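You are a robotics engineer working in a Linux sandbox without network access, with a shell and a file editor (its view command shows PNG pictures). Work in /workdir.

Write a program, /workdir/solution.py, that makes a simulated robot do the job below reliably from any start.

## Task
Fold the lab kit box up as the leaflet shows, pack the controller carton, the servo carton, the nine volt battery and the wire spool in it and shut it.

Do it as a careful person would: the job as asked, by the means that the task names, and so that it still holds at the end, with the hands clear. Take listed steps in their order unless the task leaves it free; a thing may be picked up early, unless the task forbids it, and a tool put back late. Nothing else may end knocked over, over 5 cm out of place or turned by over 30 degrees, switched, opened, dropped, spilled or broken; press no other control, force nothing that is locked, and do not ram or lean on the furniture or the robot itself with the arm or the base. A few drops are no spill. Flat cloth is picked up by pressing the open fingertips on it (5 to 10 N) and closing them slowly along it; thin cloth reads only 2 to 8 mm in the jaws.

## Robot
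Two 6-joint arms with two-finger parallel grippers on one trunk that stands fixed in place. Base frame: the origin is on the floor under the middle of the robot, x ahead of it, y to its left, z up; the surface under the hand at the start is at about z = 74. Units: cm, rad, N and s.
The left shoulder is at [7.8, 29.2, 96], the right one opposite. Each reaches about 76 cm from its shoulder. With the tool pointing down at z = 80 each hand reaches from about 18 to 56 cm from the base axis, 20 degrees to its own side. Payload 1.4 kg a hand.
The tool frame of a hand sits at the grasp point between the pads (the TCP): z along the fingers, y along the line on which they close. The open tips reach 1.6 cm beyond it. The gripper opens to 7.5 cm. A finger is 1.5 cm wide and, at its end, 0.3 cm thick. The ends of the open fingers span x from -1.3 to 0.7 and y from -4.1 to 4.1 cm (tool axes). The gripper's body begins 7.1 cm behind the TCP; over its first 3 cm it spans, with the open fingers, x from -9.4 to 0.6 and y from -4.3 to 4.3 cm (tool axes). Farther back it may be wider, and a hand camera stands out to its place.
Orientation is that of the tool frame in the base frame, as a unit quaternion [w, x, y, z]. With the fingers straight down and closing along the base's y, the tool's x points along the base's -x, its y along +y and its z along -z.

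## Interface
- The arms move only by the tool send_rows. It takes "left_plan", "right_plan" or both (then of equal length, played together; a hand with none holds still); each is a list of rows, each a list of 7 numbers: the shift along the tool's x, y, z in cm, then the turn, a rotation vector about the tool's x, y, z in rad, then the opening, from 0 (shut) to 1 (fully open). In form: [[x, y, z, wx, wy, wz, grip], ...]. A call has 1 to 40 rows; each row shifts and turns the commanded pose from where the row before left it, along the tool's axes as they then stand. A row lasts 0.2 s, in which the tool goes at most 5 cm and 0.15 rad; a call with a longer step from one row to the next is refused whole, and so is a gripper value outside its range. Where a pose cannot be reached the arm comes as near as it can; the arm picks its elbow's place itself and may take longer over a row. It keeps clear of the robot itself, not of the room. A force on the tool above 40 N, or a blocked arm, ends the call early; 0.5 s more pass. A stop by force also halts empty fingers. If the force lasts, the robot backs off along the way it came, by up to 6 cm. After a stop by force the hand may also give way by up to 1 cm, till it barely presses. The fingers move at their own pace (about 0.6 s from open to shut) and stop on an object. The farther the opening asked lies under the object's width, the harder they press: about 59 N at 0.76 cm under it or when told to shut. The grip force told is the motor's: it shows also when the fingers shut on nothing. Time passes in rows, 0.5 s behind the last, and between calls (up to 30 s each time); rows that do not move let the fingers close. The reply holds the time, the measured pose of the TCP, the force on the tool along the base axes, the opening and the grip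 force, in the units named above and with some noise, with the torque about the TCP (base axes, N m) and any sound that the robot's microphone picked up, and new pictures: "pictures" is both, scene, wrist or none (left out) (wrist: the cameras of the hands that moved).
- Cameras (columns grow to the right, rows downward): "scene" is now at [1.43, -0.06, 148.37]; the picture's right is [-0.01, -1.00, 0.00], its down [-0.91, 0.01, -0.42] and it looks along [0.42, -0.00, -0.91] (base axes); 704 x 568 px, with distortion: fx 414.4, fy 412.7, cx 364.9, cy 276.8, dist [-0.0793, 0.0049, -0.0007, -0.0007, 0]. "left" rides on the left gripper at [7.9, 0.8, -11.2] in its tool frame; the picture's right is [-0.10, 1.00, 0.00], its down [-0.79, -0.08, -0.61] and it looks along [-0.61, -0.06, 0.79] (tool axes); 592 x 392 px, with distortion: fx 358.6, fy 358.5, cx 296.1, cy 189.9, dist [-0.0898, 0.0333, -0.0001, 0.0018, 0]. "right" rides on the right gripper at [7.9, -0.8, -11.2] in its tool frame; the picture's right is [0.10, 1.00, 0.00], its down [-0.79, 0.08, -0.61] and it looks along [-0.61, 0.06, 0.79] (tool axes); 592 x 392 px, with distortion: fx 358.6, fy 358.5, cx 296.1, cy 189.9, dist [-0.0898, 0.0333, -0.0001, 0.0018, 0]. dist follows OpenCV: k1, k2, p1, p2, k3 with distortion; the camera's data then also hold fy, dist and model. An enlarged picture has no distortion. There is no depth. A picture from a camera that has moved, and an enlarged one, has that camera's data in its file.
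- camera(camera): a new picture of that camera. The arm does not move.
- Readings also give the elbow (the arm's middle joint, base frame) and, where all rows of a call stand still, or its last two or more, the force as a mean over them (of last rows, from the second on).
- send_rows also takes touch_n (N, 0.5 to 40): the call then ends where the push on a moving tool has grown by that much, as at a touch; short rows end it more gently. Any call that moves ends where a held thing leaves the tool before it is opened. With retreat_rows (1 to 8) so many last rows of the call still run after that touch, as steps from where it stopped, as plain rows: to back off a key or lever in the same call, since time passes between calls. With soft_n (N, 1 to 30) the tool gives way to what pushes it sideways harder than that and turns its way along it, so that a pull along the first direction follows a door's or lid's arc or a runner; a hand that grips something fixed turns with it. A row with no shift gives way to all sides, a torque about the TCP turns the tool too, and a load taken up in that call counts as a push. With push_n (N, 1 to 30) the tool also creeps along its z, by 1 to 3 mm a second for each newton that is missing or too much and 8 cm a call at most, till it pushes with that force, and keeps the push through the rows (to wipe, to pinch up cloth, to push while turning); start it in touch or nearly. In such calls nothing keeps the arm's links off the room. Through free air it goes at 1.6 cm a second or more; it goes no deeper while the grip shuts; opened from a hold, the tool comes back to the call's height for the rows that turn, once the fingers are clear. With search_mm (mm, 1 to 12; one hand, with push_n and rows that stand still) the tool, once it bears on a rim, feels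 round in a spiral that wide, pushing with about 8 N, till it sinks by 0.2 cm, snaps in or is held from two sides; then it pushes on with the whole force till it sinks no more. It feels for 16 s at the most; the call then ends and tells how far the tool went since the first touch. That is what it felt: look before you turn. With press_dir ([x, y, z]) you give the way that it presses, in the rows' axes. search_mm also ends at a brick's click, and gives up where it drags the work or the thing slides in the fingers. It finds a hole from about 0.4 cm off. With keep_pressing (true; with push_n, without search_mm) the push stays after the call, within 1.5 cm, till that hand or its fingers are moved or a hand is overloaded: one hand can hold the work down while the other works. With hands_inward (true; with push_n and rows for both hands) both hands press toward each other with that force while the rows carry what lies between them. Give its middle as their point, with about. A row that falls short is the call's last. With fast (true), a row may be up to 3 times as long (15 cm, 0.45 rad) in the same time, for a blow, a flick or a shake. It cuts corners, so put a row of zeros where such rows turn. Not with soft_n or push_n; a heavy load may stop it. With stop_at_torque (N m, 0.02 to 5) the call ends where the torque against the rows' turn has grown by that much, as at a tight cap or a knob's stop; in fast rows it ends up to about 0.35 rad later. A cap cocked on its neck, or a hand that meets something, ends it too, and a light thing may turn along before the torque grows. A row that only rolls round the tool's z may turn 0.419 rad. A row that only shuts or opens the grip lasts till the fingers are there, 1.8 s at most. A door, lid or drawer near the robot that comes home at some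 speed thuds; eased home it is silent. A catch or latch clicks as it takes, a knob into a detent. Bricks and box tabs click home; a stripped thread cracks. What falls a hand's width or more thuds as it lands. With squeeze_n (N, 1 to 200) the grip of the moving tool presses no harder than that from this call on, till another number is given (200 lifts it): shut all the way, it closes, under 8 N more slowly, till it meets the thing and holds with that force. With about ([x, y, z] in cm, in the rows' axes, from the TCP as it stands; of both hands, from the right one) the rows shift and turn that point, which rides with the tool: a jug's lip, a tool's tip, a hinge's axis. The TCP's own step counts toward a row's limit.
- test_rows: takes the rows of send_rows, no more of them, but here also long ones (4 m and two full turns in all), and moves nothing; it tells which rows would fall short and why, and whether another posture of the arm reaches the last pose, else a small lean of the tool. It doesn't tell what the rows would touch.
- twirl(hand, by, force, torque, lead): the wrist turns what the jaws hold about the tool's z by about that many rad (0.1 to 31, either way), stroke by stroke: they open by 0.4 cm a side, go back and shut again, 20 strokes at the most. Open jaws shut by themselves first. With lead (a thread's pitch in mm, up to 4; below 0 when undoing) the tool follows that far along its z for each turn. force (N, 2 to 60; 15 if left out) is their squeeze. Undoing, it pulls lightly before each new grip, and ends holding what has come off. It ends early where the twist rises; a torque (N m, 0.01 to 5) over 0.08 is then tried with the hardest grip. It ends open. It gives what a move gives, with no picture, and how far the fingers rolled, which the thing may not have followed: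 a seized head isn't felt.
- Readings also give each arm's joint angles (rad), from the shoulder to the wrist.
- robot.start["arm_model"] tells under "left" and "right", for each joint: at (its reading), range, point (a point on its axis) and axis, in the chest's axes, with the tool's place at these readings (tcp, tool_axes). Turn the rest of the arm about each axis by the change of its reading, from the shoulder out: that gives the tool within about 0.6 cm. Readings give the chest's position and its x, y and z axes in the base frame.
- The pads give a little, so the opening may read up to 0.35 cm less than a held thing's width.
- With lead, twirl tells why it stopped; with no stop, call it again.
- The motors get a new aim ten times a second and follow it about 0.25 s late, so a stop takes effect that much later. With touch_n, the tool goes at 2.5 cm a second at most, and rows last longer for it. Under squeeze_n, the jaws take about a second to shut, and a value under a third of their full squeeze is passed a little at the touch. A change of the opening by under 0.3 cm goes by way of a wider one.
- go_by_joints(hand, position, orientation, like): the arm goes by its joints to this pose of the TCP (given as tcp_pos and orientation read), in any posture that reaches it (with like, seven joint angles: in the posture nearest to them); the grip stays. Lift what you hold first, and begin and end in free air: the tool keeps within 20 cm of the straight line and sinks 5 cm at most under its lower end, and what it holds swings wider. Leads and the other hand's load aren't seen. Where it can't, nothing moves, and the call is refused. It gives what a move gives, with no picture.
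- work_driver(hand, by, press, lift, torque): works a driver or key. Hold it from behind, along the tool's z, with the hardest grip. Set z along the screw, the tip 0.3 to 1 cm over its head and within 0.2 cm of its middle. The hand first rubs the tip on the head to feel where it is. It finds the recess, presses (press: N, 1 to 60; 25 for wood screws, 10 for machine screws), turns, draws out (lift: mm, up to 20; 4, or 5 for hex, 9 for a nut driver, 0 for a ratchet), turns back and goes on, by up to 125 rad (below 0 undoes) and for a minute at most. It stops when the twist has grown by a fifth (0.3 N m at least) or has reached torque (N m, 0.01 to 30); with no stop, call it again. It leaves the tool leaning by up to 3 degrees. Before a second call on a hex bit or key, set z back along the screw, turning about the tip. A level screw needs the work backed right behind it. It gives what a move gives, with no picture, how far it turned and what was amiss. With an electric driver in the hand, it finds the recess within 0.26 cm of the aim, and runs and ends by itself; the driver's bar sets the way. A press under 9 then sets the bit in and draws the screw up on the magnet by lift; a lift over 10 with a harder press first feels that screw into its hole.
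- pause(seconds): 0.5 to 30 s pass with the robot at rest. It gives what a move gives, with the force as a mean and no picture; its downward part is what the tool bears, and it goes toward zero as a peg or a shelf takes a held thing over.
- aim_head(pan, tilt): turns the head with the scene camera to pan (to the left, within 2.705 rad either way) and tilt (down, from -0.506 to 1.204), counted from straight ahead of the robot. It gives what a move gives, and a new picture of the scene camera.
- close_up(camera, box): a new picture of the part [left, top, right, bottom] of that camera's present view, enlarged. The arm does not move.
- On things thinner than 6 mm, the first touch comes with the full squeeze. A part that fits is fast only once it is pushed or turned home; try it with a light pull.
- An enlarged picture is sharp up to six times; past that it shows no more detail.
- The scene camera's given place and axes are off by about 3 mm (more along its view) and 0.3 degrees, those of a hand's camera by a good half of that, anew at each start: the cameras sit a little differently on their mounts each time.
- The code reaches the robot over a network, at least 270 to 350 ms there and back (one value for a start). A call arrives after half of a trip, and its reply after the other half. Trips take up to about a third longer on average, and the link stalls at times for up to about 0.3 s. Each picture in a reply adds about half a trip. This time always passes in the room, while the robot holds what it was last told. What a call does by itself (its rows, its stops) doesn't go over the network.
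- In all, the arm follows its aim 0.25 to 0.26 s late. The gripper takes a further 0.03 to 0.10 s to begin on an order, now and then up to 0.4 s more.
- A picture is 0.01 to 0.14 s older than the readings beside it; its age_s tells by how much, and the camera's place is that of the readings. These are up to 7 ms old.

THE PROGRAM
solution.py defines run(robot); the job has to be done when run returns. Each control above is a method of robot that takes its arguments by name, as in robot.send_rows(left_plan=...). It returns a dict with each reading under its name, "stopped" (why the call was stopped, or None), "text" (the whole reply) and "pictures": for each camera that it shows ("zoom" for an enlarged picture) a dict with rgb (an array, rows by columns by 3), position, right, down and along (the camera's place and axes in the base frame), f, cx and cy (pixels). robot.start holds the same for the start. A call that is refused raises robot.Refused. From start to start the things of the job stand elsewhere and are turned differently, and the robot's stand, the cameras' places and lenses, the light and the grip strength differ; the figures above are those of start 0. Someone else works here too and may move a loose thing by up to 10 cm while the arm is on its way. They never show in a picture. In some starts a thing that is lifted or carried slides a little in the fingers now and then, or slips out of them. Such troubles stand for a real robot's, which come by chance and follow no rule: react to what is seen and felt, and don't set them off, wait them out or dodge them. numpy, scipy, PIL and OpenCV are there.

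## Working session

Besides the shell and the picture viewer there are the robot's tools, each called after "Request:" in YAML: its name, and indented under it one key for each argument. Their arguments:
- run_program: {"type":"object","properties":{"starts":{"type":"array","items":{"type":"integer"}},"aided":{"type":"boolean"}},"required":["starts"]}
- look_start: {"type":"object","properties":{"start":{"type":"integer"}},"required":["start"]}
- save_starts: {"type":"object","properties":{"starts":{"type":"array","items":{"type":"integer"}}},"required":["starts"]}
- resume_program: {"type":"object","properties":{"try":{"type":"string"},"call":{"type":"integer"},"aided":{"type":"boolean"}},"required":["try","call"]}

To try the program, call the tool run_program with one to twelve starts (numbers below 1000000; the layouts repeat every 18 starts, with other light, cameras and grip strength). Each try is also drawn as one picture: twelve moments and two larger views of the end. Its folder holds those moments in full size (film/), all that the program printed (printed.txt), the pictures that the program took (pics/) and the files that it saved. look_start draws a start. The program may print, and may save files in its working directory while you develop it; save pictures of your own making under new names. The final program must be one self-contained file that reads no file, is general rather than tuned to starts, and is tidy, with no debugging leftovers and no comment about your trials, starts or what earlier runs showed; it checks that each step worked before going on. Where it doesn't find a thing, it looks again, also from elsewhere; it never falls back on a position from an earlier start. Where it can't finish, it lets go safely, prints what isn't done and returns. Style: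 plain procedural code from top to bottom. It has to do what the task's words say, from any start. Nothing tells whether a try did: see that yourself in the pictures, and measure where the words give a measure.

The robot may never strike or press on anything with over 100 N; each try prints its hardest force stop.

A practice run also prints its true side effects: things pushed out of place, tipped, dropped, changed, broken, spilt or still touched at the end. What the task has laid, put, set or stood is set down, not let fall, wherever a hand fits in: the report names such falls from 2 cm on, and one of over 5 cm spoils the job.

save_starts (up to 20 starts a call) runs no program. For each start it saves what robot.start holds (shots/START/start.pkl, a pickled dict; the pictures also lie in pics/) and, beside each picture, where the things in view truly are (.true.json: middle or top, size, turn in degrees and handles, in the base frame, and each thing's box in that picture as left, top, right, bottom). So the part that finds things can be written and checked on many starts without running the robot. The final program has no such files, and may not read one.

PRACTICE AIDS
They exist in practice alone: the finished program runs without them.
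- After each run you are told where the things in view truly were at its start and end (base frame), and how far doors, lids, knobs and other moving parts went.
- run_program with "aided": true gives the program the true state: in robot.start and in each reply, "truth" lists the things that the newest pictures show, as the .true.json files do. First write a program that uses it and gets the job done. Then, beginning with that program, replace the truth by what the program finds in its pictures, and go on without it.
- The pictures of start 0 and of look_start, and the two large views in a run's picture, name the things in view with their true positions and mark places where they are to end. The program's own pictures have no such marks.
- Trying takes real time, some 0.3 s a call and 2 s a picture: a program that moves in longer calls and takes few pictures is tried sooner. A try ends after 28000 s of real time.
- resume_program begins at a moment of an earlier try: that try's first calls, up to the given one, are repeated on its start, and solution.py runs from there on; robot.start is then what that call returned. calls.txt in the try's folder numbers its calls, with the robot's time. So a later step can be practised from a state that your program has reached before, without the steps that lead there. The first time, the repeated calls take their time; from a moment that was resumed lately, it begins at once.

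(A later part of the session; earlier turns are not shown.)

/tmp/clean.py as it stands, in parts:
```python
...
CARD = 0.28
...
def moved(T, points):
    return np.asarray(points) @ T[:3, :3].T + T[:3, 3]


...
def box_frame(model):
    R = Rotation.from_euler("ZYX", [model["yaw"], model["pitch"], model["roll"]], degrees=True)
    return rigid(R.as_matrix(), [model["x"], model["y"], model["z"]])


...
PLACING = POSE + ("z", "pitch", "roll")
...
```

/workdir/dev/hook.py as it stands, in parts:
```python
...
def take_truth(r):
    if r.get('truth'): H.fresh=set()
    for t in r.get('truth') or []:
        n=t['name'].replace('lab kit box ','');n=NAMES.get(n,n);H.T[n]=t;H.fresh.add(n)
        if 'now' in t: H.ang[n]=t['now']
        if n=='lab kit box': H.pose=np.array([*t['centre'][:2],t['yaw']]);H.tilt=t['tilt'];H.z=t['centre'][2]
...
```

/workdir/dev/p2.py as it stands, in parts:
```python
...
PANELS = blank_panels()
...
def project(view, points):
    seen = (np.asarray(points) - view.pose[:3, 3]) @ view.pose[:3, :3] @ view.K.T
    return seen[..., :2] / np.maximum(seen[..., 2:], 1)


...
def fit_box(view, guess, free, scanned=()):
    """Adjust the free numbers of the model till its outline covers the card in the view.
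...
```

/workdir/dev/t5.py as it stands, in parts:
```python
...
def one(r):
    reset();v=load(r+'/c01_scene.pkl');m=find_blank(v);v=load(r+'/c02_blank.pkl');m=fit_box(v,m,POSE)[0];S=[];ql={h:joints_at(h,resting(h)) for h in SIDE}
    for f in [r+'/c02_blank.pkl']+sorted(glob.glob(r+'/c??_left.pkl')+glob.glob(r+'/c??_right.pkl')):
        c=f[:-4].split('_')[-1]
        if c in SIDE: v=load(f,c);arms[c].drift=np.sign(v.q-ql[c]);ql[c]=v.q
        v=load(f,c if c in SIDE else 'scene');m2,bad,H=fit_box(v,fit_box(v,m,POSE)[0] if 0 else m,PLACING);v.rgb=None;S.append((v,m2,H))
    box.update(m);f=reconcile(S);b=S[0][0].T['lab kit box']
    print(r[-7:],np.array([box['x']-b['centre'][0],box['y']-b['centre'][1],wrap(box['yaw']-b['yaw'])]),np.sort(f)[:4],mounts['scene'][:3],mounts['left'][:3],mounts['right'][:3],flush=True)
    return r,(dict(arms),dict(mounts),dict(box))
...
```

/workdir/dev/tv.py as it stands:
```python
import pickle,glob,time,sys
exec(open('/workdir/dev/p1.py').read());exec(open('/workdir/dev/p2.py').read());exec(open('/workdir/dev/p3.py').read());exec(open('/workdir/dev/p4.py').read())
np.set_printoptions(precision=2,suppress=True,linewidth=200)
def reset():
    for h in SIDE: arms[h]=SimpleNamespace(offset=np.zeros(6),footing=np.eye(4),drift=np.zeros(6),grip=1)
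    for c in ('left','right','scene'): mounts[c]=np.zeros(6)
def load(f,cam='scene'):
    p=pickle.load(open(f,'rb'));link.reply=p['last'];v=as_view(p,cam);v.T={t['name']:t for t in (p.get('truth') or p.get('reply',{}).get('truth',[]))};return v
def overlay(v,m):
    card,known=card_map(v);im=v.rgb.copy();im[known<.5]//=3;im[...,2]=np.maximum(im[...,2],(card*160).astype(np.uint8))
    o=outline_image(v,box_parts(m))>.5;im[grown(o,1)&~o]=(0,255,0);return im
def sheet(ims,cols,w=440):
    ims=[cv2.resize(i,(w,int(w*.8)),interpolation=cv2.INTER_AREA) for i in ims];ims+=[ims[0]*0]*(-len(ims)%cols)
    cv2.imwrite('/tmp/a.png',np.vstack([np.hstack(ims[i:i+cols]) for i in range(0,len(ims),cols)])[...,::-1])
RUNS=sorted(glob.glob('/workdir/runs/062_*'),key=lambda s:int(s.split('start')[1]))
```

```bash
cd /workdir/runs; awk '$1<=215' 064_start17/log.txt | grep -v " rest |" | cut -c1-200 | sed -n '18,175p'
```

```text
 37   67 STEP 2 clear_table
 39   67 THING cc scene [ 34.   37.4 146. ] err [-0.1  0.  -1. ] z 75.0 tilt 0
 41   67 THING sc scene [45.8 29.2 92. ] err [-0.1 -0.   0. ] z 75.0 tilt 0
 43   67 THING nvb scene [  34.   -15.6 -158. ] err [-0.3 -0.2 -2. ] z 74.8 tilt 0
 45   67 THING ws scene [ 43.6 -25.  -13. ] err [-0.1 -0.2  0. ] z 75.0 tilt 0
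 46  102 pick:882 l[ 0.2  0.1 -0.2] g7.50 | 
 47  102 THING sc left [45.9 29.2 92. ] err [-0. -0.  0.] z 75.0 tilt 0
 48  105 pick:894 l[0.1 0.5 1.6] g7.49 | 
 49  108 pick:900 l[-0.   0.1 -0.1] g7.50 | 
 49  108 SETBACK pick:901 the servo carton was not gripped
 49  108 STEP 2 recover
 51  112 recover:1455 l[-0.  -0.   0.6] g7.50 | 
 54  113 LOOK misfit 0.008 err [-0.1 -0.   0.2]  cpu 0.9 | 
 54  113 STEP 2 clear_table
 57  117 THING cc scene [ 34.   37.5 146. ] err [-0.1  0.1 -1. ] z 75.0 tilt 0
 59  117 THING sc scene [52.1 30.3 95. ] err [-0.   0.1  1. ] z 75.0 tilt 0
 61  117 THING nvb scene [  34.1  -15.6 -158. ] err [-0.2 -0.2 -2. ] z 74.8 tilt 0
 63  117 THING ws scene [ 43.6 -25.  -13. ] err [-0.1 -0.2  0. ] z 75.0 tilt 0
 64  127 pick:882 l[0.1 0.  0.2] g7.50 | 
 65  127 THING sc left [52.  30.3 95. ] err [-0.1  0.1  1. ] z 75.0 tilt 0
 66  130 pick:894 l[-0.2  0.1  0.1] g7.50 | 
 67  133 pick:896 l[-0.2  0.4  0.2] g5.42 | 
 68  137 carry:906 l[-0.3  0.2  0.2] g5.42 | 
 69  140 carry:908 l[-0.2  0.  -0. ] g7.47 | 
 72  142 THING sc scene [42.9 46.2 94. ] err [-0.1  0.1  0. ] z 75.0 tilt 0
 73  148 pick:882 r[-0.2  0.2  0.1] g7.50 | 
 74  148 THING ws right [ 43.7 -25.  -47. ] err [ 0.  -0.2  0. ] z 75.0 tilt 0
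 75  150 pick:894 r[0.1 0.1 0.2] g7.50 | 
 76  154 pick:896 r[0.1 0.  0. ] g4.68 | 
 77  158 carry:906 r[ 0.1 -0.2  0.1] g4.68 | 
 78  161 carry:908 r[ 0.  -0.  -0.1] g7.50 | 
 81  165 THING ws scene [ 30.8 -41.  -35. ] err [-0.1 -0.3  0. ] z 75.0 tilt 0
 82  170 pick:882 r[-0.2 -0.  -0. ] g7.50 | 
 83  170 THING nvb right [  34.3  -15.5 -157. ] err [-0.  -0.1 -1. ] z 74.8 tilt 0
 84  173 pick:894 r[-0.  -0.   0.1] g7.50 | 
 85  177 pick:896 r[ 0.  0. -0.] g2.53 | 
 86  182 carry:906 r[0.2 0.  0.1] g2.53 | 
 87  185 carry:908 r[ 0.2 -0.2 -0.1] g7.49 | 
 90  187 THING nvb scene [  42.9  -41.1 -156. ] err [-0.1 -0.3  1. ] z 74.8 tilt 0
 90  187 STEP 3 raise_side left
 91  193 shove_to:1019 l[0.2 0.  0. ] g0.00 r[-0.1  0.1  0.1] g0.01 | 
 92  193 LOOK misfit 0.008 err [-0.1 -0.   0.2]  cpu 1.0 | 
 93  199 shove_to:1021 l[-3.   0.8  0. ] g0.00 r[-1.   1.4  0.1] g0.01 | box[ 41.9   3.5 -87.    0. ]
 94  201 shove_to:1023 l[ 0.3 -0.  -0.1] g0.00 r[-0.2 -0.   0.2] g0.01 | box[ 41.7   3.  -87.    0. ]
 96  204 LOOK misfit 0.008 err [-0.  -0.1  0.3]  cpu 0.9 | 
 97  209 shove_to:1019 l[0.1 0.1 0.1] g0.00 r[-0.2  0.   0.1] g0.01 | 
 98  209 LOOK misfit 0.008 err [-0.  -0.1  0.3]  cpu 1.0 | 
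 99  214 shove_to:1021 l[-2.1  0.5  0.1] g0.00 r[-1.2  1.4  0.1] g0.01 | box[ 41.6   2.4 -87.    0. ]
100  217 shove_to:1023 l[ 0.4 -0.2 -0.1] g0.00 r[-0.2 -0.1 -0. ] g0.01 | 
102  220 LOOK misfit 0.008 err [-0.1 -0.1 -0.3]  cpu 1.0 | 
103  225 shove_to:1019 l[ 0.3  0.1 -0.2] g0.00 r[-0.2 -0.  -0. ] g0.01 | 
104  225 LOOK misfit 0.008 err [-0.1 -0.1 -0.3]  cpu 1.1 | 
105  230 shove_to:1021 l[-1.8  0.3  0. ] g0.00 r[-1.3  1.3  0.1] g0.01 | 
106  232 shove_to:1023 l[ 0.1 -0.1 -0.1] g0.00 r[-0.1 -0.   0. ] g0.01 | box[ 41.3   1.6 -87.    0. ]
108  235 LOOK misfit 0.008 err [-0.1 -0.1 -0.4]  cpu 0.8 | 
109  240 hold_down:973 r[-0.3  0.   0. ] g0.01 | 
110  240 LOOK misfit 0.009 err [-0.1 -0.1 -0.4]  cpu 1.0 | 
111  245 hold_down:975 r[ 0.4 -0.7 -0.4] g0.01 | 
112  249 raise_side:1112 l[ 0.2 -0.  -0.1] g0.00 | 
113  252 raise_side:1114 l[ 0.4 -0.   0.1] g0.00 | 
114  256 raise_side:1115 l[6.9 0.4 0.8] g0.00 r[-0.  -0.6 -0.3] g0.01 | ls=5
115  259 raise_side:1116 l[ 0.   0.1 -0.1] g0.00 | 
116  264 raise_side:1117 l[-2.2  0.2 -0.2] g0.00 | ls=50
118  275 raise_side:1118 l[ 0.4  0.1 -1. ] g0.00 r[ 0.1 -0.4 -0.1] g0.01 | lfe=-76 ls=160 lbe=-76
119  279 raise_side:1119 l[-0.1  0.  -0. ] g0.00 | lfe=-42 ls=94 lbe=-42
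121  284 let_up:980 r[-0.  -0.2 -0.1] g0.01 | 
123  288 LOOK misfit 0.008 err [-0.1 -0.1  0.5] ls 94/94 lfe -42/-42 lbe -42/-42  cpu 5.5 | 
123  288 STEP 4 raise_side right
124  297 hold_down:973 l[-0.2  0.2 -0.1] g0.00 | 
125  297 LOOK misfit 0.009 err [-0.1 -0.1  0.5]  cpu 1.1 | 
126  302 hold_down:975 l[-0.6 -0.6 -0.4] g0.00 | 
127  306 raise_side:1112 r[-0.1 -0.   0.1] g0.01 | 
128  308 raise_side:1114 r[-0.4  0.   0.1] g0.01 | 
129  313 raise_side:1115 r[-7.1 -0.2  0.4] g0.01 l[-0.3 -0.6 -0.3] g0.00 | rs=5
130  316 raise_side:1116 r[ 0.1 -0.1 -0.2] g0.01 | 
131  321 raise_side:1117 r[1.9 0.2 0.1] g0.01 | rs=54
133  332 raise_side:1118 r[-0.6  0.  -0.9] g0.01 l[-0.4 -0.3 -0.1] g0.00 | rfe=-77 rs=160 rbe=-77
134  336 raise_side:1119 r[-0.1 -0.2 -0.1] g0.01 | rfe=-43 rs=95 rbe=-43
136  341 let_up:980 l[ 0.   0.1 -0.1] g0.00 | 
138  345 LOOK misfit 0.009 err [-0.1 -0.1 -0.4] rs 94/95 rfe -43/-43 rbe -43/-43?  cpu 4.9 | 
138  345 STEP 5 fold_ears front
139  355 drag_to:1050 l[ 0.3 -0.   0.1] g3.38 | 
140  355 LOOK misfit 0.009 err [-0.1 -0.1 -0.4]  cpu 1.1 | 
141  360 drag_to:1052 l[ 0.4 -0.1 -0. ] g0.21 | ls=90 box[ 41.3   1.2 -87.    0. ]
142  366 slide:998 l[0.1 0.1 0.1] g0.21 | box[  37.3    4.  -180.     0. ]
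143  368 drag_to:1057 l[ 0.1  0.1 -0.2] g3.41 | 
145  372 LOOK misfit 0.016 err [-0.  -0.1  0.2]  cpu 1.1 | 
146  377 hold_down:973 r[ 0.1 -0.1 -0. ] g0.01 | 
147  377 LOOK misfit 0.018 err [-0.  -0.1  0.2]  cpu 1.1 | 
148  382 hold_down:975 r[ 0.6  0.3 -0.1] g0.01 | 
149  389 swing_ear:1139 l[0.1 0.3 0. ] g0.23 | 
151  399 swing_ear:1144 l[-0.1 -0.2  0. ] g0.20 | lfe=142
152  402 swing_ear:1146 l[-0.   0.1  0. ] g0.20 | lfe=88
153  404 swing_ear:1148 l[ 0.1  0.2 -0.2] g2.61 | lfe=81
154  404 LOOK misfit 0.017 err [-0.  -0.1  0.3]  cpu 1.1 | 
155  411 swing_ear:1139 l[ 0.2 -0.1 -0.2] g0.21 | rs=90
156  416 swing_ear:1144 l[-0.1 -0.  -0.1] g0.21 | rfe=54
157  418 swing_ear:1146 l[-0.  -0.  -0.1] g0.21 | rfe=35
158  421 swing_ear:1148 l[-0.2  0.  -0. ] g2.58 | rfe=18
159  430 swing_ear:1139 l[ 0.   0.  -0.2] g0.18 | rfe=20
160  437 swing_ear:1144 l[ 0.2 -0.  -0.1] g0.18 | rfe=142
161  440 swing_ear:1146 l[ 0.   0.  -0.2] g0.18 | rfe=89
162  442 swing_ear:1148 l[ 0.1 -0.1  0.1] g2.58 | rfe=80
163  442 LOOK misfit 0.019 err [-0.  -0.1  0.2]  cpu 1.4 | 
165  450 let_up:980 r[ 0.2 -0.1 -0.2] g0.01 | 
167  453 LOOK misfit 0.017 err [-0.  -0.1  0.2] lfe 78/81 rfe 85/80  cpu 3.6 | 
167  453 STEP 6 fold_ears back
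168  459 hold_down:973 l[-0.1  0.1 -0.2] g0.00 | 
169  459 LOOK misfit 0.017 err [-0.  -0.1  0.2]  cpu 0.9 | 
170  464 hold_down:975 l[ 0.3 -0.1 -0.1] g0.00 | 
171  471 swing_ear:1139 r[ 0.3 -0.3 -0.2] g0.18 | 
173  482 swing_ear:1144 r[-0.   0.3 -0.1] g0.20 | lbe=157
174  485 swing_ear:1146 r[-0.1 -0.1 -0.1] g0.20 | lbe=88
175  487 swing_ear:1148 r[ 0.1 -0.1 -0.5] g2.61 | 
176  487 LOOK misfit 0.019 err [-0.  -0.   0.2]  cpu 1.1 | 
177  493 swing_ear:1139 r[ 0.1 -0.  -0.1] g0.18 | 
178  499 swing_ear:1144 r[ 0.1  0.  -0.1] g0.18 | rbe=54
179  501 swing_ear:1146 r[ 0.   0.  -0.1] g0.18 | rbe=35
180  503 swing_ear:1148 r[-0.   0.1  0. ] g2.59 | rbe=18
181  512 swing_ear:1139 r[ 0.  -0.  -0.2] g0.18 | rbe=20
182  520 swing_ear:1144 r[ 0.1  0.2 -0.2] g0.24 | rbe=158
183  523 swing_ear:1146 r[ 0.1  0.1 -0.2] g0.24 | rbe=88
184  525 swing_ear:1148 r[-0.1  0.2 -0.2] g2.59 | 
185  525 LOOK misfit 0.015 err [-0.  -0.1  0.2]  cpu 1.0 | 
187  532 let_up:980 l[ 0.1  0.3 -0. ] g0.00 | 
189  535 LOOK misfit 0.014 err [-0.  -0.1  0.2] lbe 89/88? rbe 85/88?  cpu 4.5 | 
189  535 STEP 7 roll_front
190  543 hold_down:973 r[ 0.1 -0.2 -0.1] g0.00 | 
191  543 LOOK misfit 0.014 err [-0.  -0.1  0.2]  cpu 1.0 | 
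192  548 hold_down:975 r[ 0.6  0.4 -0.2] g0.00 | 
193  553 pry_front:1190 l[-0.   0.5  0.1] g6.80 | 
194  561 pry_front:1194 l[-0.1  1.1  0. ] g6.83 r[ 0.7  0.2 -0.3] g0.00 | rs=86 front=40 rim=13 inner=12 ls=87
195  564 pry_front:1196 l[ 0.2 -0.1 -0.1] g6.80 r[ 0.6  0.2 -0. ] g0.00 | front=17 rim=1 inner=1
197  566 LOOK misfit 0.017 err [ 0.  -0.1  0.1] front 15/17  cpu 2.5 | 
198  577 roll_front:1217 l[-0.2  0.6  0.4] g0.00 r[ 0.6  0.2 -0. ] g0.00 | rfe=88 rs=84 front=79 rim=6 inner=5 lfe=88 ls=85
199  579 roll_front:1219 l[-0.2  0.3  0.1] g5.96 | front=84
200  584 roll_front:1220 l[ 0.1 -0.7 -0. ] g5.56 | rfe=98 front=91 rim=63 inner=29 lfe=98
201  587 roll_front:1222 l[ 0.1  0.2 -0.5] g3.93 | rfe=90 rs=89 front=88 rim=91 inner=47 lfe=90 ls=89
202  589    NOTE roll_front:1223 left joints allow a turn about the tool's z of: [0.873, -1.396] / stopped in row 3 (left hand): the held thing left the tool; the commanded pose is now the measured on
203  590 roll_front:1223 l[0.  0.2 0.1] g2.22 | rim=88 inner=74
204  592 roll_front:1224 l[-0.1  0.1  0. ] g0.87 | rim=70 inner=110
205  595 roll_front:1225 l[-0.   0.1 -0.2] g2.68 | 
207  600 let_up:980 r[ 0.1  0.2 -0.3] g0.00 | rfe=87 front=51 rim=48 inner=64 lfe=87
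209  604 LOOK BAD misfit 0.011 err [ 0.  -0.1  0. ] front 50/51 inner 20/64  cpu 3.9 | 
209  604 SETBACK roll_front:1232 the front wall did not stay rolled in
209  604 STEP 7 recover
213  610 LOOK BAD misfit 0.011 err [ 0.  -0.1  0.1] front 50/51 inner 20/64  cpu 3.7 | 
213  610 STEP 7 roll_front
214  619 hold_down:973 r[ 0.1 -0.   0.2] g0.00 | 
215  619 LOOK misfit 0.015 err [ 0.  -0.1  0. ]  cpu 1.1 | 
```

```bash
cd /workdir/runs; grep -A45 "STEP 3" 064_start4/log.txt | grep -v " rest | $" | cut -c1-200 | head -42
```

```text
 81  180 STEP 3 raise_side left
 82  186 shove_to:1019 l[-0.2  0.1  0.1] g0.02 r[-0.1 -0.2  0.2] g0.02 | 
 83  186 LOOK misfit 0.007 err [-0.1 -0.1  0.5]  cpu 1.0 | 
 84  196 shove_to:1021 l[-3.3 -1.  -0.1] g0.02 r[ 4.8 -0.9 -0.2] g0.02 | box[  40.4    3.7 -124.     0. ]
 85  198 shove_to:1023 l[ 0.  -0.1 -0. ] g0.02 r[ 0.2 -0.5  0. ] g0.02 | box[  39.7    3.1 -113.     0. ]
 87  201 LOOK misfit 0.008 err [-0.2 -0.  -0.2]  cpu 1.0 | 
 88  206 shove_to:1019 l[0.1 0.2 0. ] g0.02 r[-0.2  0.   0.2] g0.02 | 
 89  206 LOOK misfit 0.007 err [-0.2 -0.  -0.2]  cpu 0.7 | 
 90  212 shove_to:1021 l[-2.1  1.5  0. ] g0.02 r[ 0.4 -3.7 -0.1] g0.02 | box[  39.9    1.9 -108.     0. ]
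 91  214 shove_to:1023 l[-0.  -0.  -0.1] g0.02 r[-0.  -0.1  0. ] g0.02 | box[  40.6    1.5 -106.     0. ]
 93  217 LOOK misfit 0.008 err [-0.1 -0.1 -0.1]  cpu 0.9 | 
 94  222 shove_to:1019 l[ 0.1  0.1 -0. ] g0.02 r[-0.1  0.1  0.1] g0.02 | 
 95  222 LOOK misfit 0.007 err [-0.1 -0.1 -0.1]  cpu 0.9 | 
 96  227 shove_to:1021 l[-1.8  2.2  0. ] g0.02 r[-0.2 -2.9 -0.1] g0.02 | 
 97  230 shove_to:1023 l[-0.  -0.1 -0.1] g0.02 r[ 0. -0. -0.] g0.02 | box[  40.9    1.1 -105.     0. ]
 99  233 LOOK misfit 0.008 err [-0.1 -0.   0.4]  cpu 1.0 | 
100  238 shove_to:1019 l[0.2 0.1 0.3] g0.02 r[-0.3 -0.1 -0.1] g0.02 | 
101  238 LOOK misfit 0.007 err [-0.1 -0.   0.4]  cpu 0.9 | 
102  243 shove_to:1021 l[-1.4  2.3  0. ] g0.02 r[-0.1 -2.3 -0.1] g0.02 | 
103  245 shove_to:1023 l[-0.1 -0.1 -0.1] g0.02 r[-0.1 -0.  -0. ] g0.02 | 
105  249 LOOK misfit 0.008 err [-0.1 -0.   0.3]  cpu 1.1 | 
106  254 shove_to:1019 l[0.1 0.3 0.2] g0.02 r[-0.2 -0.   0.1] g0.02 | 
107  254 LOOK misfit 0.007 err [-0.1 -0.   0.3]  cpu 1.1 | 
108  260 shove_to:1021 l[-1.4  2.4  0. ] g0.02 r[-0.2 -2.  -0.1] g0.02 | 
109  262 shove_to:1023 l[-0.  -0.1 -0.1] g0.02 r[-0.1 -0.1  0. ] g0.02 | box[  41.3    0.7 -102.     0. ]
111  265 LOOK misfit 0.008 err [-0.2 -0.  -0.4]  cpu 1.0 | 
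111  265 SETBACK shove_to:1027 the blank was not brought to its place
111  265 STEP 3 recover
115  269 LOOK misfit 0.008 err [-0.2 -0.  -0.4] ls 1/0 lfe -2/0 lbe -1/0?  cpu 5.4 | 
115  269 STEP 3 raise_side left
116  280 shove_to:1019 l[ 0.2 -0.   0. ] g0.02 r[-0.2 -0.1 -0. ] g0.02 | 
117  280 LOOK misfit 0.007 err [-0.2 -0.  -0.4]  cpu 1.1 | 
118  285 shove_to:1021 l[-1.   2.4  0. ] g0.02 r[-0.1 -1.6 -0.1] g0.02 | 
119  287 shove_to:1023 l[ 0. -0. -0.] g0.02 r[ 0.  -0.1 -0. ] g0.02 | 
121  290 LOOK misfit 0.008 err [-0.1 -0.1  0.2]  cpu 1.0 | 
122  296 shove_to:1019 l[0.2 0.1 0.2] g0.02 r[-0.2  0.   0. ] g0.02 | 
123  296 LOOK misfit 0.008 err [-0.1 -0.   0.2]  cpu 1.0 | 
124  301 shove_to:1021 l[-0.9  2.4  0. ] g0.02 r[-0.  -1.3 -0.1] g0.02 | 
125  303 shove_to:1023 l[ 0. -0.  0.] g0.02 r[-0.1  0.  -0. ] g0.02 | 
127  307 LOOK misfit 0.008 err [-0.1 -0.1 -0.1]  cpu 1.1 | 
128  312 shove_to:1019 l[0.3 0.  0.3] g0.02 r[-0.2  0.1  0.1] g0.02 | 
129  312 LOOK misfit 0.008 err [-0.1 -0.1 -0.1]  cpu 1.1 | 
```

```bash
cd /workdir/runs; grep -A22 "STEP 7 roll" 064_start12/log.txt | grep -v " rest | $" | cut -c1-200 | head -64; grep -n "def front3" -A26 ../dev/st4.py | cut -c1-250; grep -l "r160\|r180\|home" */log.txt | tail -8
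```

```text
202  586 STEP 7 roll_front
203  593 hold_down:973 r[ 0.1 -0.2  0.1] g0.01 | 
204  593 LOOK misfit 0.012 err [-0.1 -0.   0.1]  cpu 1.2 | 
205  598 hold_down:975 r[ 0.7  0.5 -0.2] g0.01 | 
206  603 pry_front:1190 l[-0.1  0.4  0.1] g6.85 | 
207  611 pry_front:1194 l[-0.1  0.9 -0.1] g6.84 r[ 0.6  0.3 -0.2] g0.01 | ls=87 front=38 rim=13 inner=12
208  614 pry_front:1196 l[ 0. -0. -0.] g6.80 r[ 0.5  0.2 -0. ] g0.01 | front=16 rim=1 inner=1
210  616 LOOK misfit 0.016 err [-0. -0. -0.] front 13/16  cpu 2.5 | 
211  627 roll_front:1217 l[-0.1  0.7  0.6] g0.00 r[ 0.5  0.2 -0. ] g0.01 | ls=85 lfe=88 rfe=88 front=80 rim=6 rs=84 inner=5
212  629 roll_front:1219 l[-0.2  0.4  0.3] g6.05 | front=84
213  634 roll_front:1220 l[ 0.1 -1.   0.1] g5.54 | lfe=98 rfe=98 front=91 rim=65 inner=27
214  636 roll_front:1222 l[0.1 0.3 0. ] g4.01 | ls=89 lfe=92 rfe=92 rim=91 rs=89 inner=42
215  638 roll_front:1223 l[-0.   0.2  0.8] g2.21 | lfe=90 rfe=90 rim=97 inner=61
216  640 roll_front:1224 l[-0.   0.3  0.7] g1.35 | rim=72 inner=100
217  643 roll_front:1225 l[-0.3  0.   0.2] g2.63 | lfe=88 rfe=87 front=52 rim=50 inner=52
219  648 let_up:980 r[ 0.  -0.1  0. ] g0.01 | 
221  652 LOOK BAD misfit 0.011 err [ 0.  -0.  -0.1] front 50/51 inner 10/52  cpu 4.1 | 
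221  652 SETBACK roll_front:1232 the front wall did not stay rolled in
221  652 STEP 7 recover
225  658 LOOK BAD misfit 0.011 err [ 0.  -0.  -0.1] front 50/51 inner 11/52  cpu 4.1 | 
225  658 STEP 7 roll_front
226  668 hold_down:973 r[ 0.2 -0.1  0. ] g0.01 | 
227  668 LOOK misfit 0.015 err [ 0.  -0.  -0.2]  cpu 1.1 | 
228  673 hold_down:975 r[ 0.6  0.6 -0.2] g0.01 | 
229  681 roll_front:1217 l[-0.   1.1  0.7] g0.00 r[ 0.5  0.3 -0. ] g0.01 | 
230  684 roll_front:1219 l[-0.1  0.6  0.4] g6.01 | 
231  688 roll_front:1220 l[-0.2 -0.9  1.9] g5.51 | rim=72 inner=47
232  691 roll_front:1222 l[-0.1 -0.8  2.7] g4.03 | rim=74 inner=45
233  692 roll_front:1223 l[-0.1 -0.2  3.8] g2.42 | front=46 rim=71 inner=50
234  694 roll_front:1224 l[-0.1 -0.3  3.6] g1.24 | front=32 rim=76
235  697 roll_front:1225 l[-0.2 -0.4 -0. ] g2.63 | front=40 rim=50 inner=52
237  702 let_up:980 r[ 0.2 -0.1 -0.1] g0.01 | 
239  705 LOOK BAD misfit 0.012 err [ 0.  -0.  -0.1] front 36/40 inner 13/52  cpu 3.8 | 
239  705 SETBACK roll_front:1232 the front wall did not stay rolled in
239  705 STEP 7 recover
243  712 LOOK BAD misfit 0.012 err [ 0.  -0.  -0.1] front 36/40 inner 13/52  cpu 3.8 | 
243  712 STEP 7 roll_front
244  721 hold_down:973 r[ 0.1 -0.1  0.1] g0.01 | 
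245  721 LOOK misfit 0.019 err [ 0.   0.  -0.1]  cpu 0.9 | 
246  726 hold_down:975 r[ 0.5  0.6 -0.2] g0.01 | 
247  733 roll_front:1217 l[-0.   1.1  0.7] g0.02 r[ 0.5  0.3 -0. ] g0.01 | 
248  736 roll_front:1219 l[-0.1  0.7  0.5] g5.98 | 
249  741 roll_front:1220 l[-0.2 -0.7  1.8] g5.46 | front=44 rim=67 inner=56
250  743 roll_front:1222 l[-0.1 -0.6  2.7] g4.07 | 
251  744 roll_front:1223 l[-0.1 -0.5  3.7] g2.40 | 
252  747 roll_front:1224 l[-0.1 -0.8  3.3] g1.21 | front=25 rim=75
253  749 roll_front:1225 l[-0.1 -0.5 -0.1] g2.64 | front=36 rim=50 inner=52
255  754 let_up:980 r[ 0.3 -0.1 -0. ] g0.01 | 
257  758 LOOK BAD misfit 0.013 err [ 0.  -0.  -0.2] front 30/36 inner 15/52  cpu 3.1 | 
257  758 SETBACK roll_front:1232 the front wall did not stay rolled in
257  758 STEP 7 recover
261  763 LOOK BAD misfit 0.013 err [ 0.  -0.  -0.2] front 30/36 inner 15/52  cpu 4.9 | 
261  763 STEP 7 roll_front
262  774 hold_down:973 r[ 0.1 -0.   0.1] g0.01 | 
263  774 LOOK misfit 0.022 err [ 0.   0.1 -0.2]  cpu 1.2 | 
264  779 hold_down:975 r[ 0.6  0.6 -0.2] g0.01 | 
265  787 roll_front:1217 l[-0.1  1.1  0.8] g0.05 r[ 0.5  0.3 -0. ] g0.01 | 
266  789 roll_front:1219 l[-0.   0.6  0.4] g6.00 | 
267  794 roll_front:1220 l[-0.2 -0.7  1.8] g5.44 | front=40 rim=66 inner=58
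268  796 roll_front:1222 l[-0.1 -0.6  2.6] g3.99 | 
269  798 roll_front:1223 l[-0.1 -0.6  3.6] g2.29 | rim=68
270  800 roll_front:1224 l[-0.  -1.5  1.2] g1.17 | lfe=83 rfe=83 front=-0 rim=80 inner=73
271  802 roll_front:1225 l[-0.2 -0.6 -0.1] g2.68 | lfe=85 rfe=85 front=24 rim=50 inner=52
273  808 let_up:980 r[ 0.1 -0.  -0.1] g0.01 | 
024_start17/log.txt
025_start17/log.txt
026_start17/log.txt
027_start17/log.txt
034_start17/log.txt
035_start17/log.txt
036_start17/log.txt
040_start17/log.txt
```

```bash
cd /workdir/runs; grep -n "^def \|^[A-Z]*=" ../dev/st4.py | cut -c1-100; awk '/^def front/,/^def seat|^def lid|^def pre/' ../dev/st4.py | cut -c1-260 | head -50; for r in 05*_start17 061_start17; do echo $r $(grep -c . $r/log.txt) $(head -1 $r/log.txt | cut -c1-100); done
```

```text
1:Z=np.array([0,0,1.])
2:def lean(d,t): return rot(np.cross(Z,np.array(d,float)/np.linalg.norm(d)),np.radians(t))
3:def hold_down(o,p,R,F=20):
5:def let_up(o,p,R,z=9): return [W(p,R),W(np.add(p,(0,0,z)),R)]
6:def az(a): return frame([0,0,-1],[*cs(a),0])
7:def away(h): return A((30,36*SIDE[h],90),lean((0,SIDE[h],0),10)@az(180),v=4.5,j=True,g=0)
8:def drag(h,p,R,poses,g=.4):
14:def ear(h,s,e,flip,a0,a1,wait=15):
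28:def crack(h,E,Fr,M,o,hp,HR,tag,t=5):
32:def fold(h,E,Fr,M,o,hp,HR,over,Fo,tag,wait=25):
39:HR=lean((.3,1,0),28)@az(10);hp=np.array((0,3,.28))
40:def front(h,o,R0):
56:def seat(h,u):
61:def ears():
68:HL=lean((0,-1,0),30)@az(0);hl=np.array((0,-.8,.28))
69:def onlid(b,l,p): return (0,7.65,.14)+rx(b)@((0,5.32,0)+rx(l)@np.subtract(p,(0,12.97,0)))
70:def prelift():
82:def wing(s,a0,a1,wait,t=10):
90:def flap():
97:def lidwork():
105:def servo(h,most=3):
109:def close():
125:def pack(h,name,to,w):
def front(h,o,R0):
    E=Edge((0,-7.65,0),(0,-1,0),11.15,R0);L=E.L;P,arc=E.P,E.arc
    crack(h,E,6.5,28,o,hp,HR,'front')
    move(**{h:[arc(33,L,14,0,0,1,g=.9),arc(30,L+1.5,18,0,0,1,g=.9),P(L+1.5,8,25,v=2,g=.9),P(L+2.5,8,25,g=0,v=.7),P(L+2.5,1.5,45,g=0,v=2)],o:W(hp,HR,F=-12*Z)},tag='out')
    if ang('fw')[0]<12: return
    move(**{h:[arc(12,L-1.5,45,0,0,1.2,g=0),arc(30,L-1.8,45,0,2,.7,g=0),arc(47,L-2,45,0,2.5,.7,g=0),arc(65,L-2.5,35,0,2.5,.7,g=0),arc(80,L-3,35,0,2.5,.7,g=0)]},tag='80')
    def P(v,z,t,F=(0,0),g=0,sp=.6): return W((0,v,z),lean((0,-1,0),t)@R0,(0,3.75*g*np.sign(R0[1,1]),1.6),(0,*F),g=g,v=sp)
    def a2(a,t,F,r=4.4,gap=None):
        x,n=cs(a);v=-7.65+.67*a/180+r*n+.15*x;z=5.45+r*x+.15*n
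        return P(v,z,t,F,min(.85,(v+7.9)/cs(t)[0]/7.5 if gap is None else gap/7.5))
    move(**{h:[P(-9,7.9,35,(2,0),g) for g in (0,.1,.2,.3,.4,.5,.6,.7,.8)]},tag='open')
    move(**{h:[a2(0,35,(2,0),3.6,gap=6),a2(10,35,(4,-.5),4.1,gap=6),a2(45,35,(4.5,-4),gap=6),a2(70,30,(2.5,-5),gap=6),a2(90,25,(1,-5.5))]},tag='r90')
    move(**{h:[a2(100,20,(1,-5.5)),a2(110,15,(1,-5.5)),a2(120,10,(1.5,-5.5)),a2(130,5,(2,-5))]},tag='r130')
    move(**{h:[a2(140,0,(2,-5)),a2(150,0,(2,-4)),a2(160,0,(2,-3))]},tag='r160')
    move(**{h:[a2(170,0,(2,-2)),a2(180,0,(2,-2)),P(-6.85,1.5,0,(1,-2),.11)]},hold=3,tag='pinch');mark('pinch')
    move(**{h:[P(-6.85,1.5,0,g=.11)]+[P(-6,1.5,0,g=.35)]*3+[P(-6,8,0,g=.35,sp=2)]},tag='free');return ang('fw')[0]>80
def seat(h,u):
050_start17 23 anchor [-0.25 -0.06 -0.44] 460.2
051_start17 5 right hand would fall short: row 20, 21, 22, 23, 24, 25, 26, 27, 28, 29 (row 20: the arm would meet
052_start17 47 anchor [-0.23 -0.06 -0.44] 460.2
053_start17 38 anchor [-0.25 -0.06 -0.44] 460.2
054_start17 55 anchor [-0.32 0.19 -0.68] 622.9
055_start17 18 anchor [-0.32 0.19 -0.68] 622.9
056_start17 40 anchor [-0.26 -0.07 -0.5 ] 460.2
057_start17 9 anchor [-0.29 0.21 -0.69] 648.2
058_start17 58 anchor [-0.23 -0.06 -0.44] 460.2
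059_start17 68 anchor [-0.23 -0.06 -0.44] 460.2
061_start17 66 anchor [-0.23 -0.06 -0.44] 460.2
```

```bash
cd /workdir/runs; for f in $(grep -l "r160" 03*/log.txt 04*/log.txt); do echo == $f; grep -B6 -A7 "r160" $f | cut -c1-230 | tail -16; done 2>/dev/null | tail -56
```

```text
  [2 r90] t=312 (37.1,4.2,74.1) -179  
r110 l (0.1,-3.6,3.4) e(0.1,-0.4,-0.7) F(2,-2,4) g4.9 | (37.1,4.2,74.1) -179  iw 8.9 wt 112.9 fw 81.3 rfe -46.4 lfe -41.2
r130 l (0.1,-4.2,2.2) e(0.1,-0.3,-0.5) F(3,-2,4) g3.9 | (37.1,4.2,74.1) -179  wt 129.5 rfe -45.3
  [3 r130] t=317 (37.1,4.2,74.1) -179  fw 79.1
r160 l (0.1,-5.7,1.6) e(0.1,-0.0,0.3) F(-1,-3,6) g2.5 | (37.1,4.2,74.1) -179  fw 83.2 wt 144.6 lfe -44.2 rfe -48.8
  [4 r160] t=319 (37.1,4.2,74.1) -179  
home l (0.0,-6.5,1.7) e(0.0,0.6,0.5) F(-1,-6,1) g2.2 | (37.1,4.2,74.1) -179  iw 2.9 wt 150.3
  [5 home] t=323 (37.1,4.2,74.1) -179  
   >> free stopped in row 5 (right hand): the force on the tool passed its limit at 40 N (the readings are from after the stop); the commanded pose is now the measured one
free l (-0.0,-6.2,7.8) e(-0.0,-0.2,-0.2) F(-3,-0,-2) g2.6 | (37.2,4.0,74.1) -179  iw 1.6 wt 89.3 fw 48.3 lfe -22.7 rfe -42.9
  [6 front] t=336 (37.2,4.1,74.2) -179  fw 41.3 lfe -20.7
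MARK front 99
== 035_start17/log.txt
r45 l (-0.1,-4.3,8.2) e(-0.1,-0.0,-0.4) F(-0,-4,4) g6.0 | (36.7,4.3,74.1) 178  wt 38.3 iw 12.9 fw 90.6 lfe 93.8 rfe 90.7
r90 l (-0.1,-3.3,5.0) e(-0.1,-0.4,-0.6) F(3,-3,4) g5.5 | (36.7,4.3,74.1) 178  wt 84.4 lfe 95.2 rfe 92.7 rs 88.7 ls 88.6
  [2 r90] t=343 (36.7,4.3,74.1) 178  
r110 l (-0.1,-3.2,3.8) e(-0.1,0.0,-0.2) F(2,-1,4) g4.9 | (36.7,4.3,74.1) 178  iw 14.6 wt 97.3 fw 88.6 lfe 89.5 rfe 89.5 rs 90.0 ls 90.0
r130 l (-0.1,-3.7,2.8) e(-0.1,0.2,0.1) F(4,-4,5) g4.0 | (36.7,4.3,74.1) 178  iw 31.7
  [3 r130] t=348 (36.7,4.3,74.1) 178  
   >> r160 stopped in row 3 (left hand): the held thing left the tool; the commanded pose is now the measured one
r160 l (-0.1,-5.5,1.8) e(-0.1,0.2,0.4) F(-3,-2,8) g2.3 | (36.7,4.4,74.1) 178  iw 62.4
  [4 r160] t=353 (36.7,4.4,74.1) 178  
home l (-0.1,-7.0,1.8) e(-0.1,0.1,0.6) F(-2,-4,3) g0.9 | (36.7,4.4,74.1) 178  iw 110.6 fw 90.0 wt 69.5 rs 88.3 ls 88.3
  [5 home] t=357 (36.7,4.4,74.1) 178  
free l (0.1,-5.9,7.9) e(0.1,0.1,-0.1) F(1,0,-2) g2.6 | (36.7,4.4,74.1) 178  iw 60.5 wt 55.3 fw 51.3 rfe 86.2 lfe 86.2
  [6 front] t=367 (36.7,4.4,74.1) 178  
MARK front 103
== 036_start17/log.txt
open l (-0.2,-8.3,8.2) e(-0.2,0.7,0.3) F(-0,1,2) g6.0 | (36.7,4.3,74.1) 179  fw 0.1 wt 0.1 lfe 78.4 iw 0.3 rfe 82.8 rs 89.1 ls 84.4
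r90 l (0.4,-3.7,4.0) e(0.4,-0.8,-1.6) F(4,-2,1) g5.5 | (36.7,4.3,74.1) 179  
r130 l (-0.1,-3.4,1.8) e(-0.1,0.5,-0.9) F(3,-2,1) g4.0 | (36.7,4.3,74.1) 179  
r160 l (-0.4,-4.6,0.7) e(-0.4,1.1,-0.6) F(-2,2,1) g2.2 | (36.7,4.3,74.1) 179  
pinch l (-0.1,-6.3,1.0) e(-0.1,0.6,-0.5) F(-1,1,-1) g0.8 | (36.7,4.3,74.1) 179  
MARK pinch 91
F6 l (-0.4,-6.8,0.3) e(-0.4,0.0,-1.0) F(-0,0,2) g0.8 | (36.7,4.3,74.1) 179  lfe 71.2
F10 l (-0.3,-6.9,0.1) e(-0.3,-0.1,-1.2) F(1,1,6) g0.8 | (36.7,4.3,74.1) 179  lfe 69.5 ls 86.2
F15 l (-0.3,-6.9,0.0) e(-0.3,-0.1,-1.3) F(-1,-0,12) g0.8 | (36.7,4.3,74.1) 179  
  [1 home] t=351 (36.7,4.3,74.1) 179  
free l (-0.2,-5.9,8.0) e(-0.2,0.1,-0.0) F(1,0,-2) g2.7 | (36.7,4.3,74.1) 179  
== 040_start17/log.txt
out l (-0.4,-21.4,1.5) e(-0.4,-0.1,-0.0) F(3,2,2) g0.0 r (0.5,3.3,0.2) e(0.5,0.3,-0.1) F(-0,0,15) g0.0 | (37.1,4.1,74.1) -180  iw 0.8 wt 0.7 fw 16.6 rfe 79.6 lfe 81.4
80 l (-0.3,-8.5,8.5) e(-0.3,0.7,0.3) F(-4,-1,-2) g0.0 | (37.1,4.1,74.1) -180  iw 5.3 wt 6.3 fw 81.9 lfe 88.5 rfe 88.3 rs 83.7 ls 85.3
open l (-0.2,-8.4,8.0) e(-0.2,0.6,0.1) F(-1,0,2) g6.0 | (37.1,4.1,74.1) -180  iw 3.8 wt 4.5 fw 85.3
r90 l (0.0,-3.7,5.5) e(0.0,-0.8,-0.1) F(2,-4,8) g5.4 | (37.1,4.1,74.1) -180  wt 66.3 iw 24.7 fw 90.9 lfe 98.2 rfe 98.3 rs 85.3
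   >> r130 stopped in row 8 (left hand): the held thing left the tool; the commanded pose is now the measured one
r130 l (0.0,-3.8,2.5) e(0.0,0.1,-0.2) F(-2,-0,3) g4.0 | (37.1,4.2,74.1) -180  iw 35.5 wt 97.0 fw 89.2 lfe 89.6 rfe 89.6 rs 90.0 ls 90.0
   >> r160 stopped in row 3 (left hand): the held thing left the tool; the commanded pose is now the measured one
   >>  stopped in row 2 (left hand): the held thing left the tool; the commanded pose is now the measured one
r160 l (-0.1,-5.5,1.6) e(-0.1,0.2,0.3) F(-1,-3,7) g2.2 | (37.1,4.1,74.1) -180  iw 66.1 wt 94.5
pinch l (-0.3,-5.9,1.7) e(-0.3,0.9,0.2) F(-2,1,0) g0.9 | (37.3,3.1,74.2) -180 1 iw 104.8 wt 75.5
MARK pinch 132
F6 l (-0.3,-6.0,1.6) e(-0.3,0.8,0.3) F(-2,2,11) g0.8 | (37.3,3.1,74.2) -180 1 
F10 l (-0.3,-6.1,1.6) e(-0.3,0.8,0.3) F(-0,1,13) g0.8 | (37.3,3.1,74.2) -180 1 
F15 l (-0.2,-6.1,1.5) e(-0.2,0.8,0.2) F(1,1,19) g0.8 | (37.3,3.1,74.2) -180 1 
  [1 home] t=450 (37.3,3.1,74.3) -180 1 
free l (0.2,-5.7,8.0) e(0.2,0.3,0.0) F(2,-3,-3) g2.6 | (37.3,3.2,74.2) -180  wt 77.0 iw 102.0
```

```bash
cd /workdir/dev; cat > t15.py <<'E'
exec(open('tv.py').read())
reset();ims=[]
for run,f in ((0,'c07_left'),(0,'c09_left'),(1,'c15_right'),(2,'c10_left'),(3,'c02_blank'),(4,'c12_left')):
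    cam='scene' if 'blank' in f else f.split('_')[1]
    v=load(RUNS[run]+'/'+f+'.pkl',cam);b=load(RUNS[run]+'/c01_scene.pkl').T['lab kit box'];load(RUNS[run]+'/'+f+'.pkl',cam)
    m=dict({n:0 for n in PANELS},x=b['centre'][0],y=b['centre'][1],yaw=b['yaw'],z=74,pitch=0,roll=0)
    m=fit_box(v,m,PLACING)[0];m=fit_box(v,m,PLACING)[0]
    u,w=np.meshgrid(np.arange(-10,10,.025),np.arange(-5.5,-9.5,-.025))
    px=project(v,moved(box_frame(m),np.dstack([u,w,0*u+CARD]))).astype(np.float32)
    im=cv2.remap(v.rgb,px[...,0],px[...,1],cv2.INTER_CUBIC)
    for t in(-6,-6.5,-7,-7.5,-8): y=int((-5.5-t)/.025);cv2.line(im,(380,y),(420,y),(255,0,0));cv2.putText(im,str(t),(425,y+4),0,.4,(255,0,0))
    ims.append(im)
cv2.imwrite('/tmp/a.png',np.vstack([np.hstack(ims[i:i+2]) for i in(0,2,4)])[...,::-1])
E
python3 t15.py
```

```text
(no output)
```

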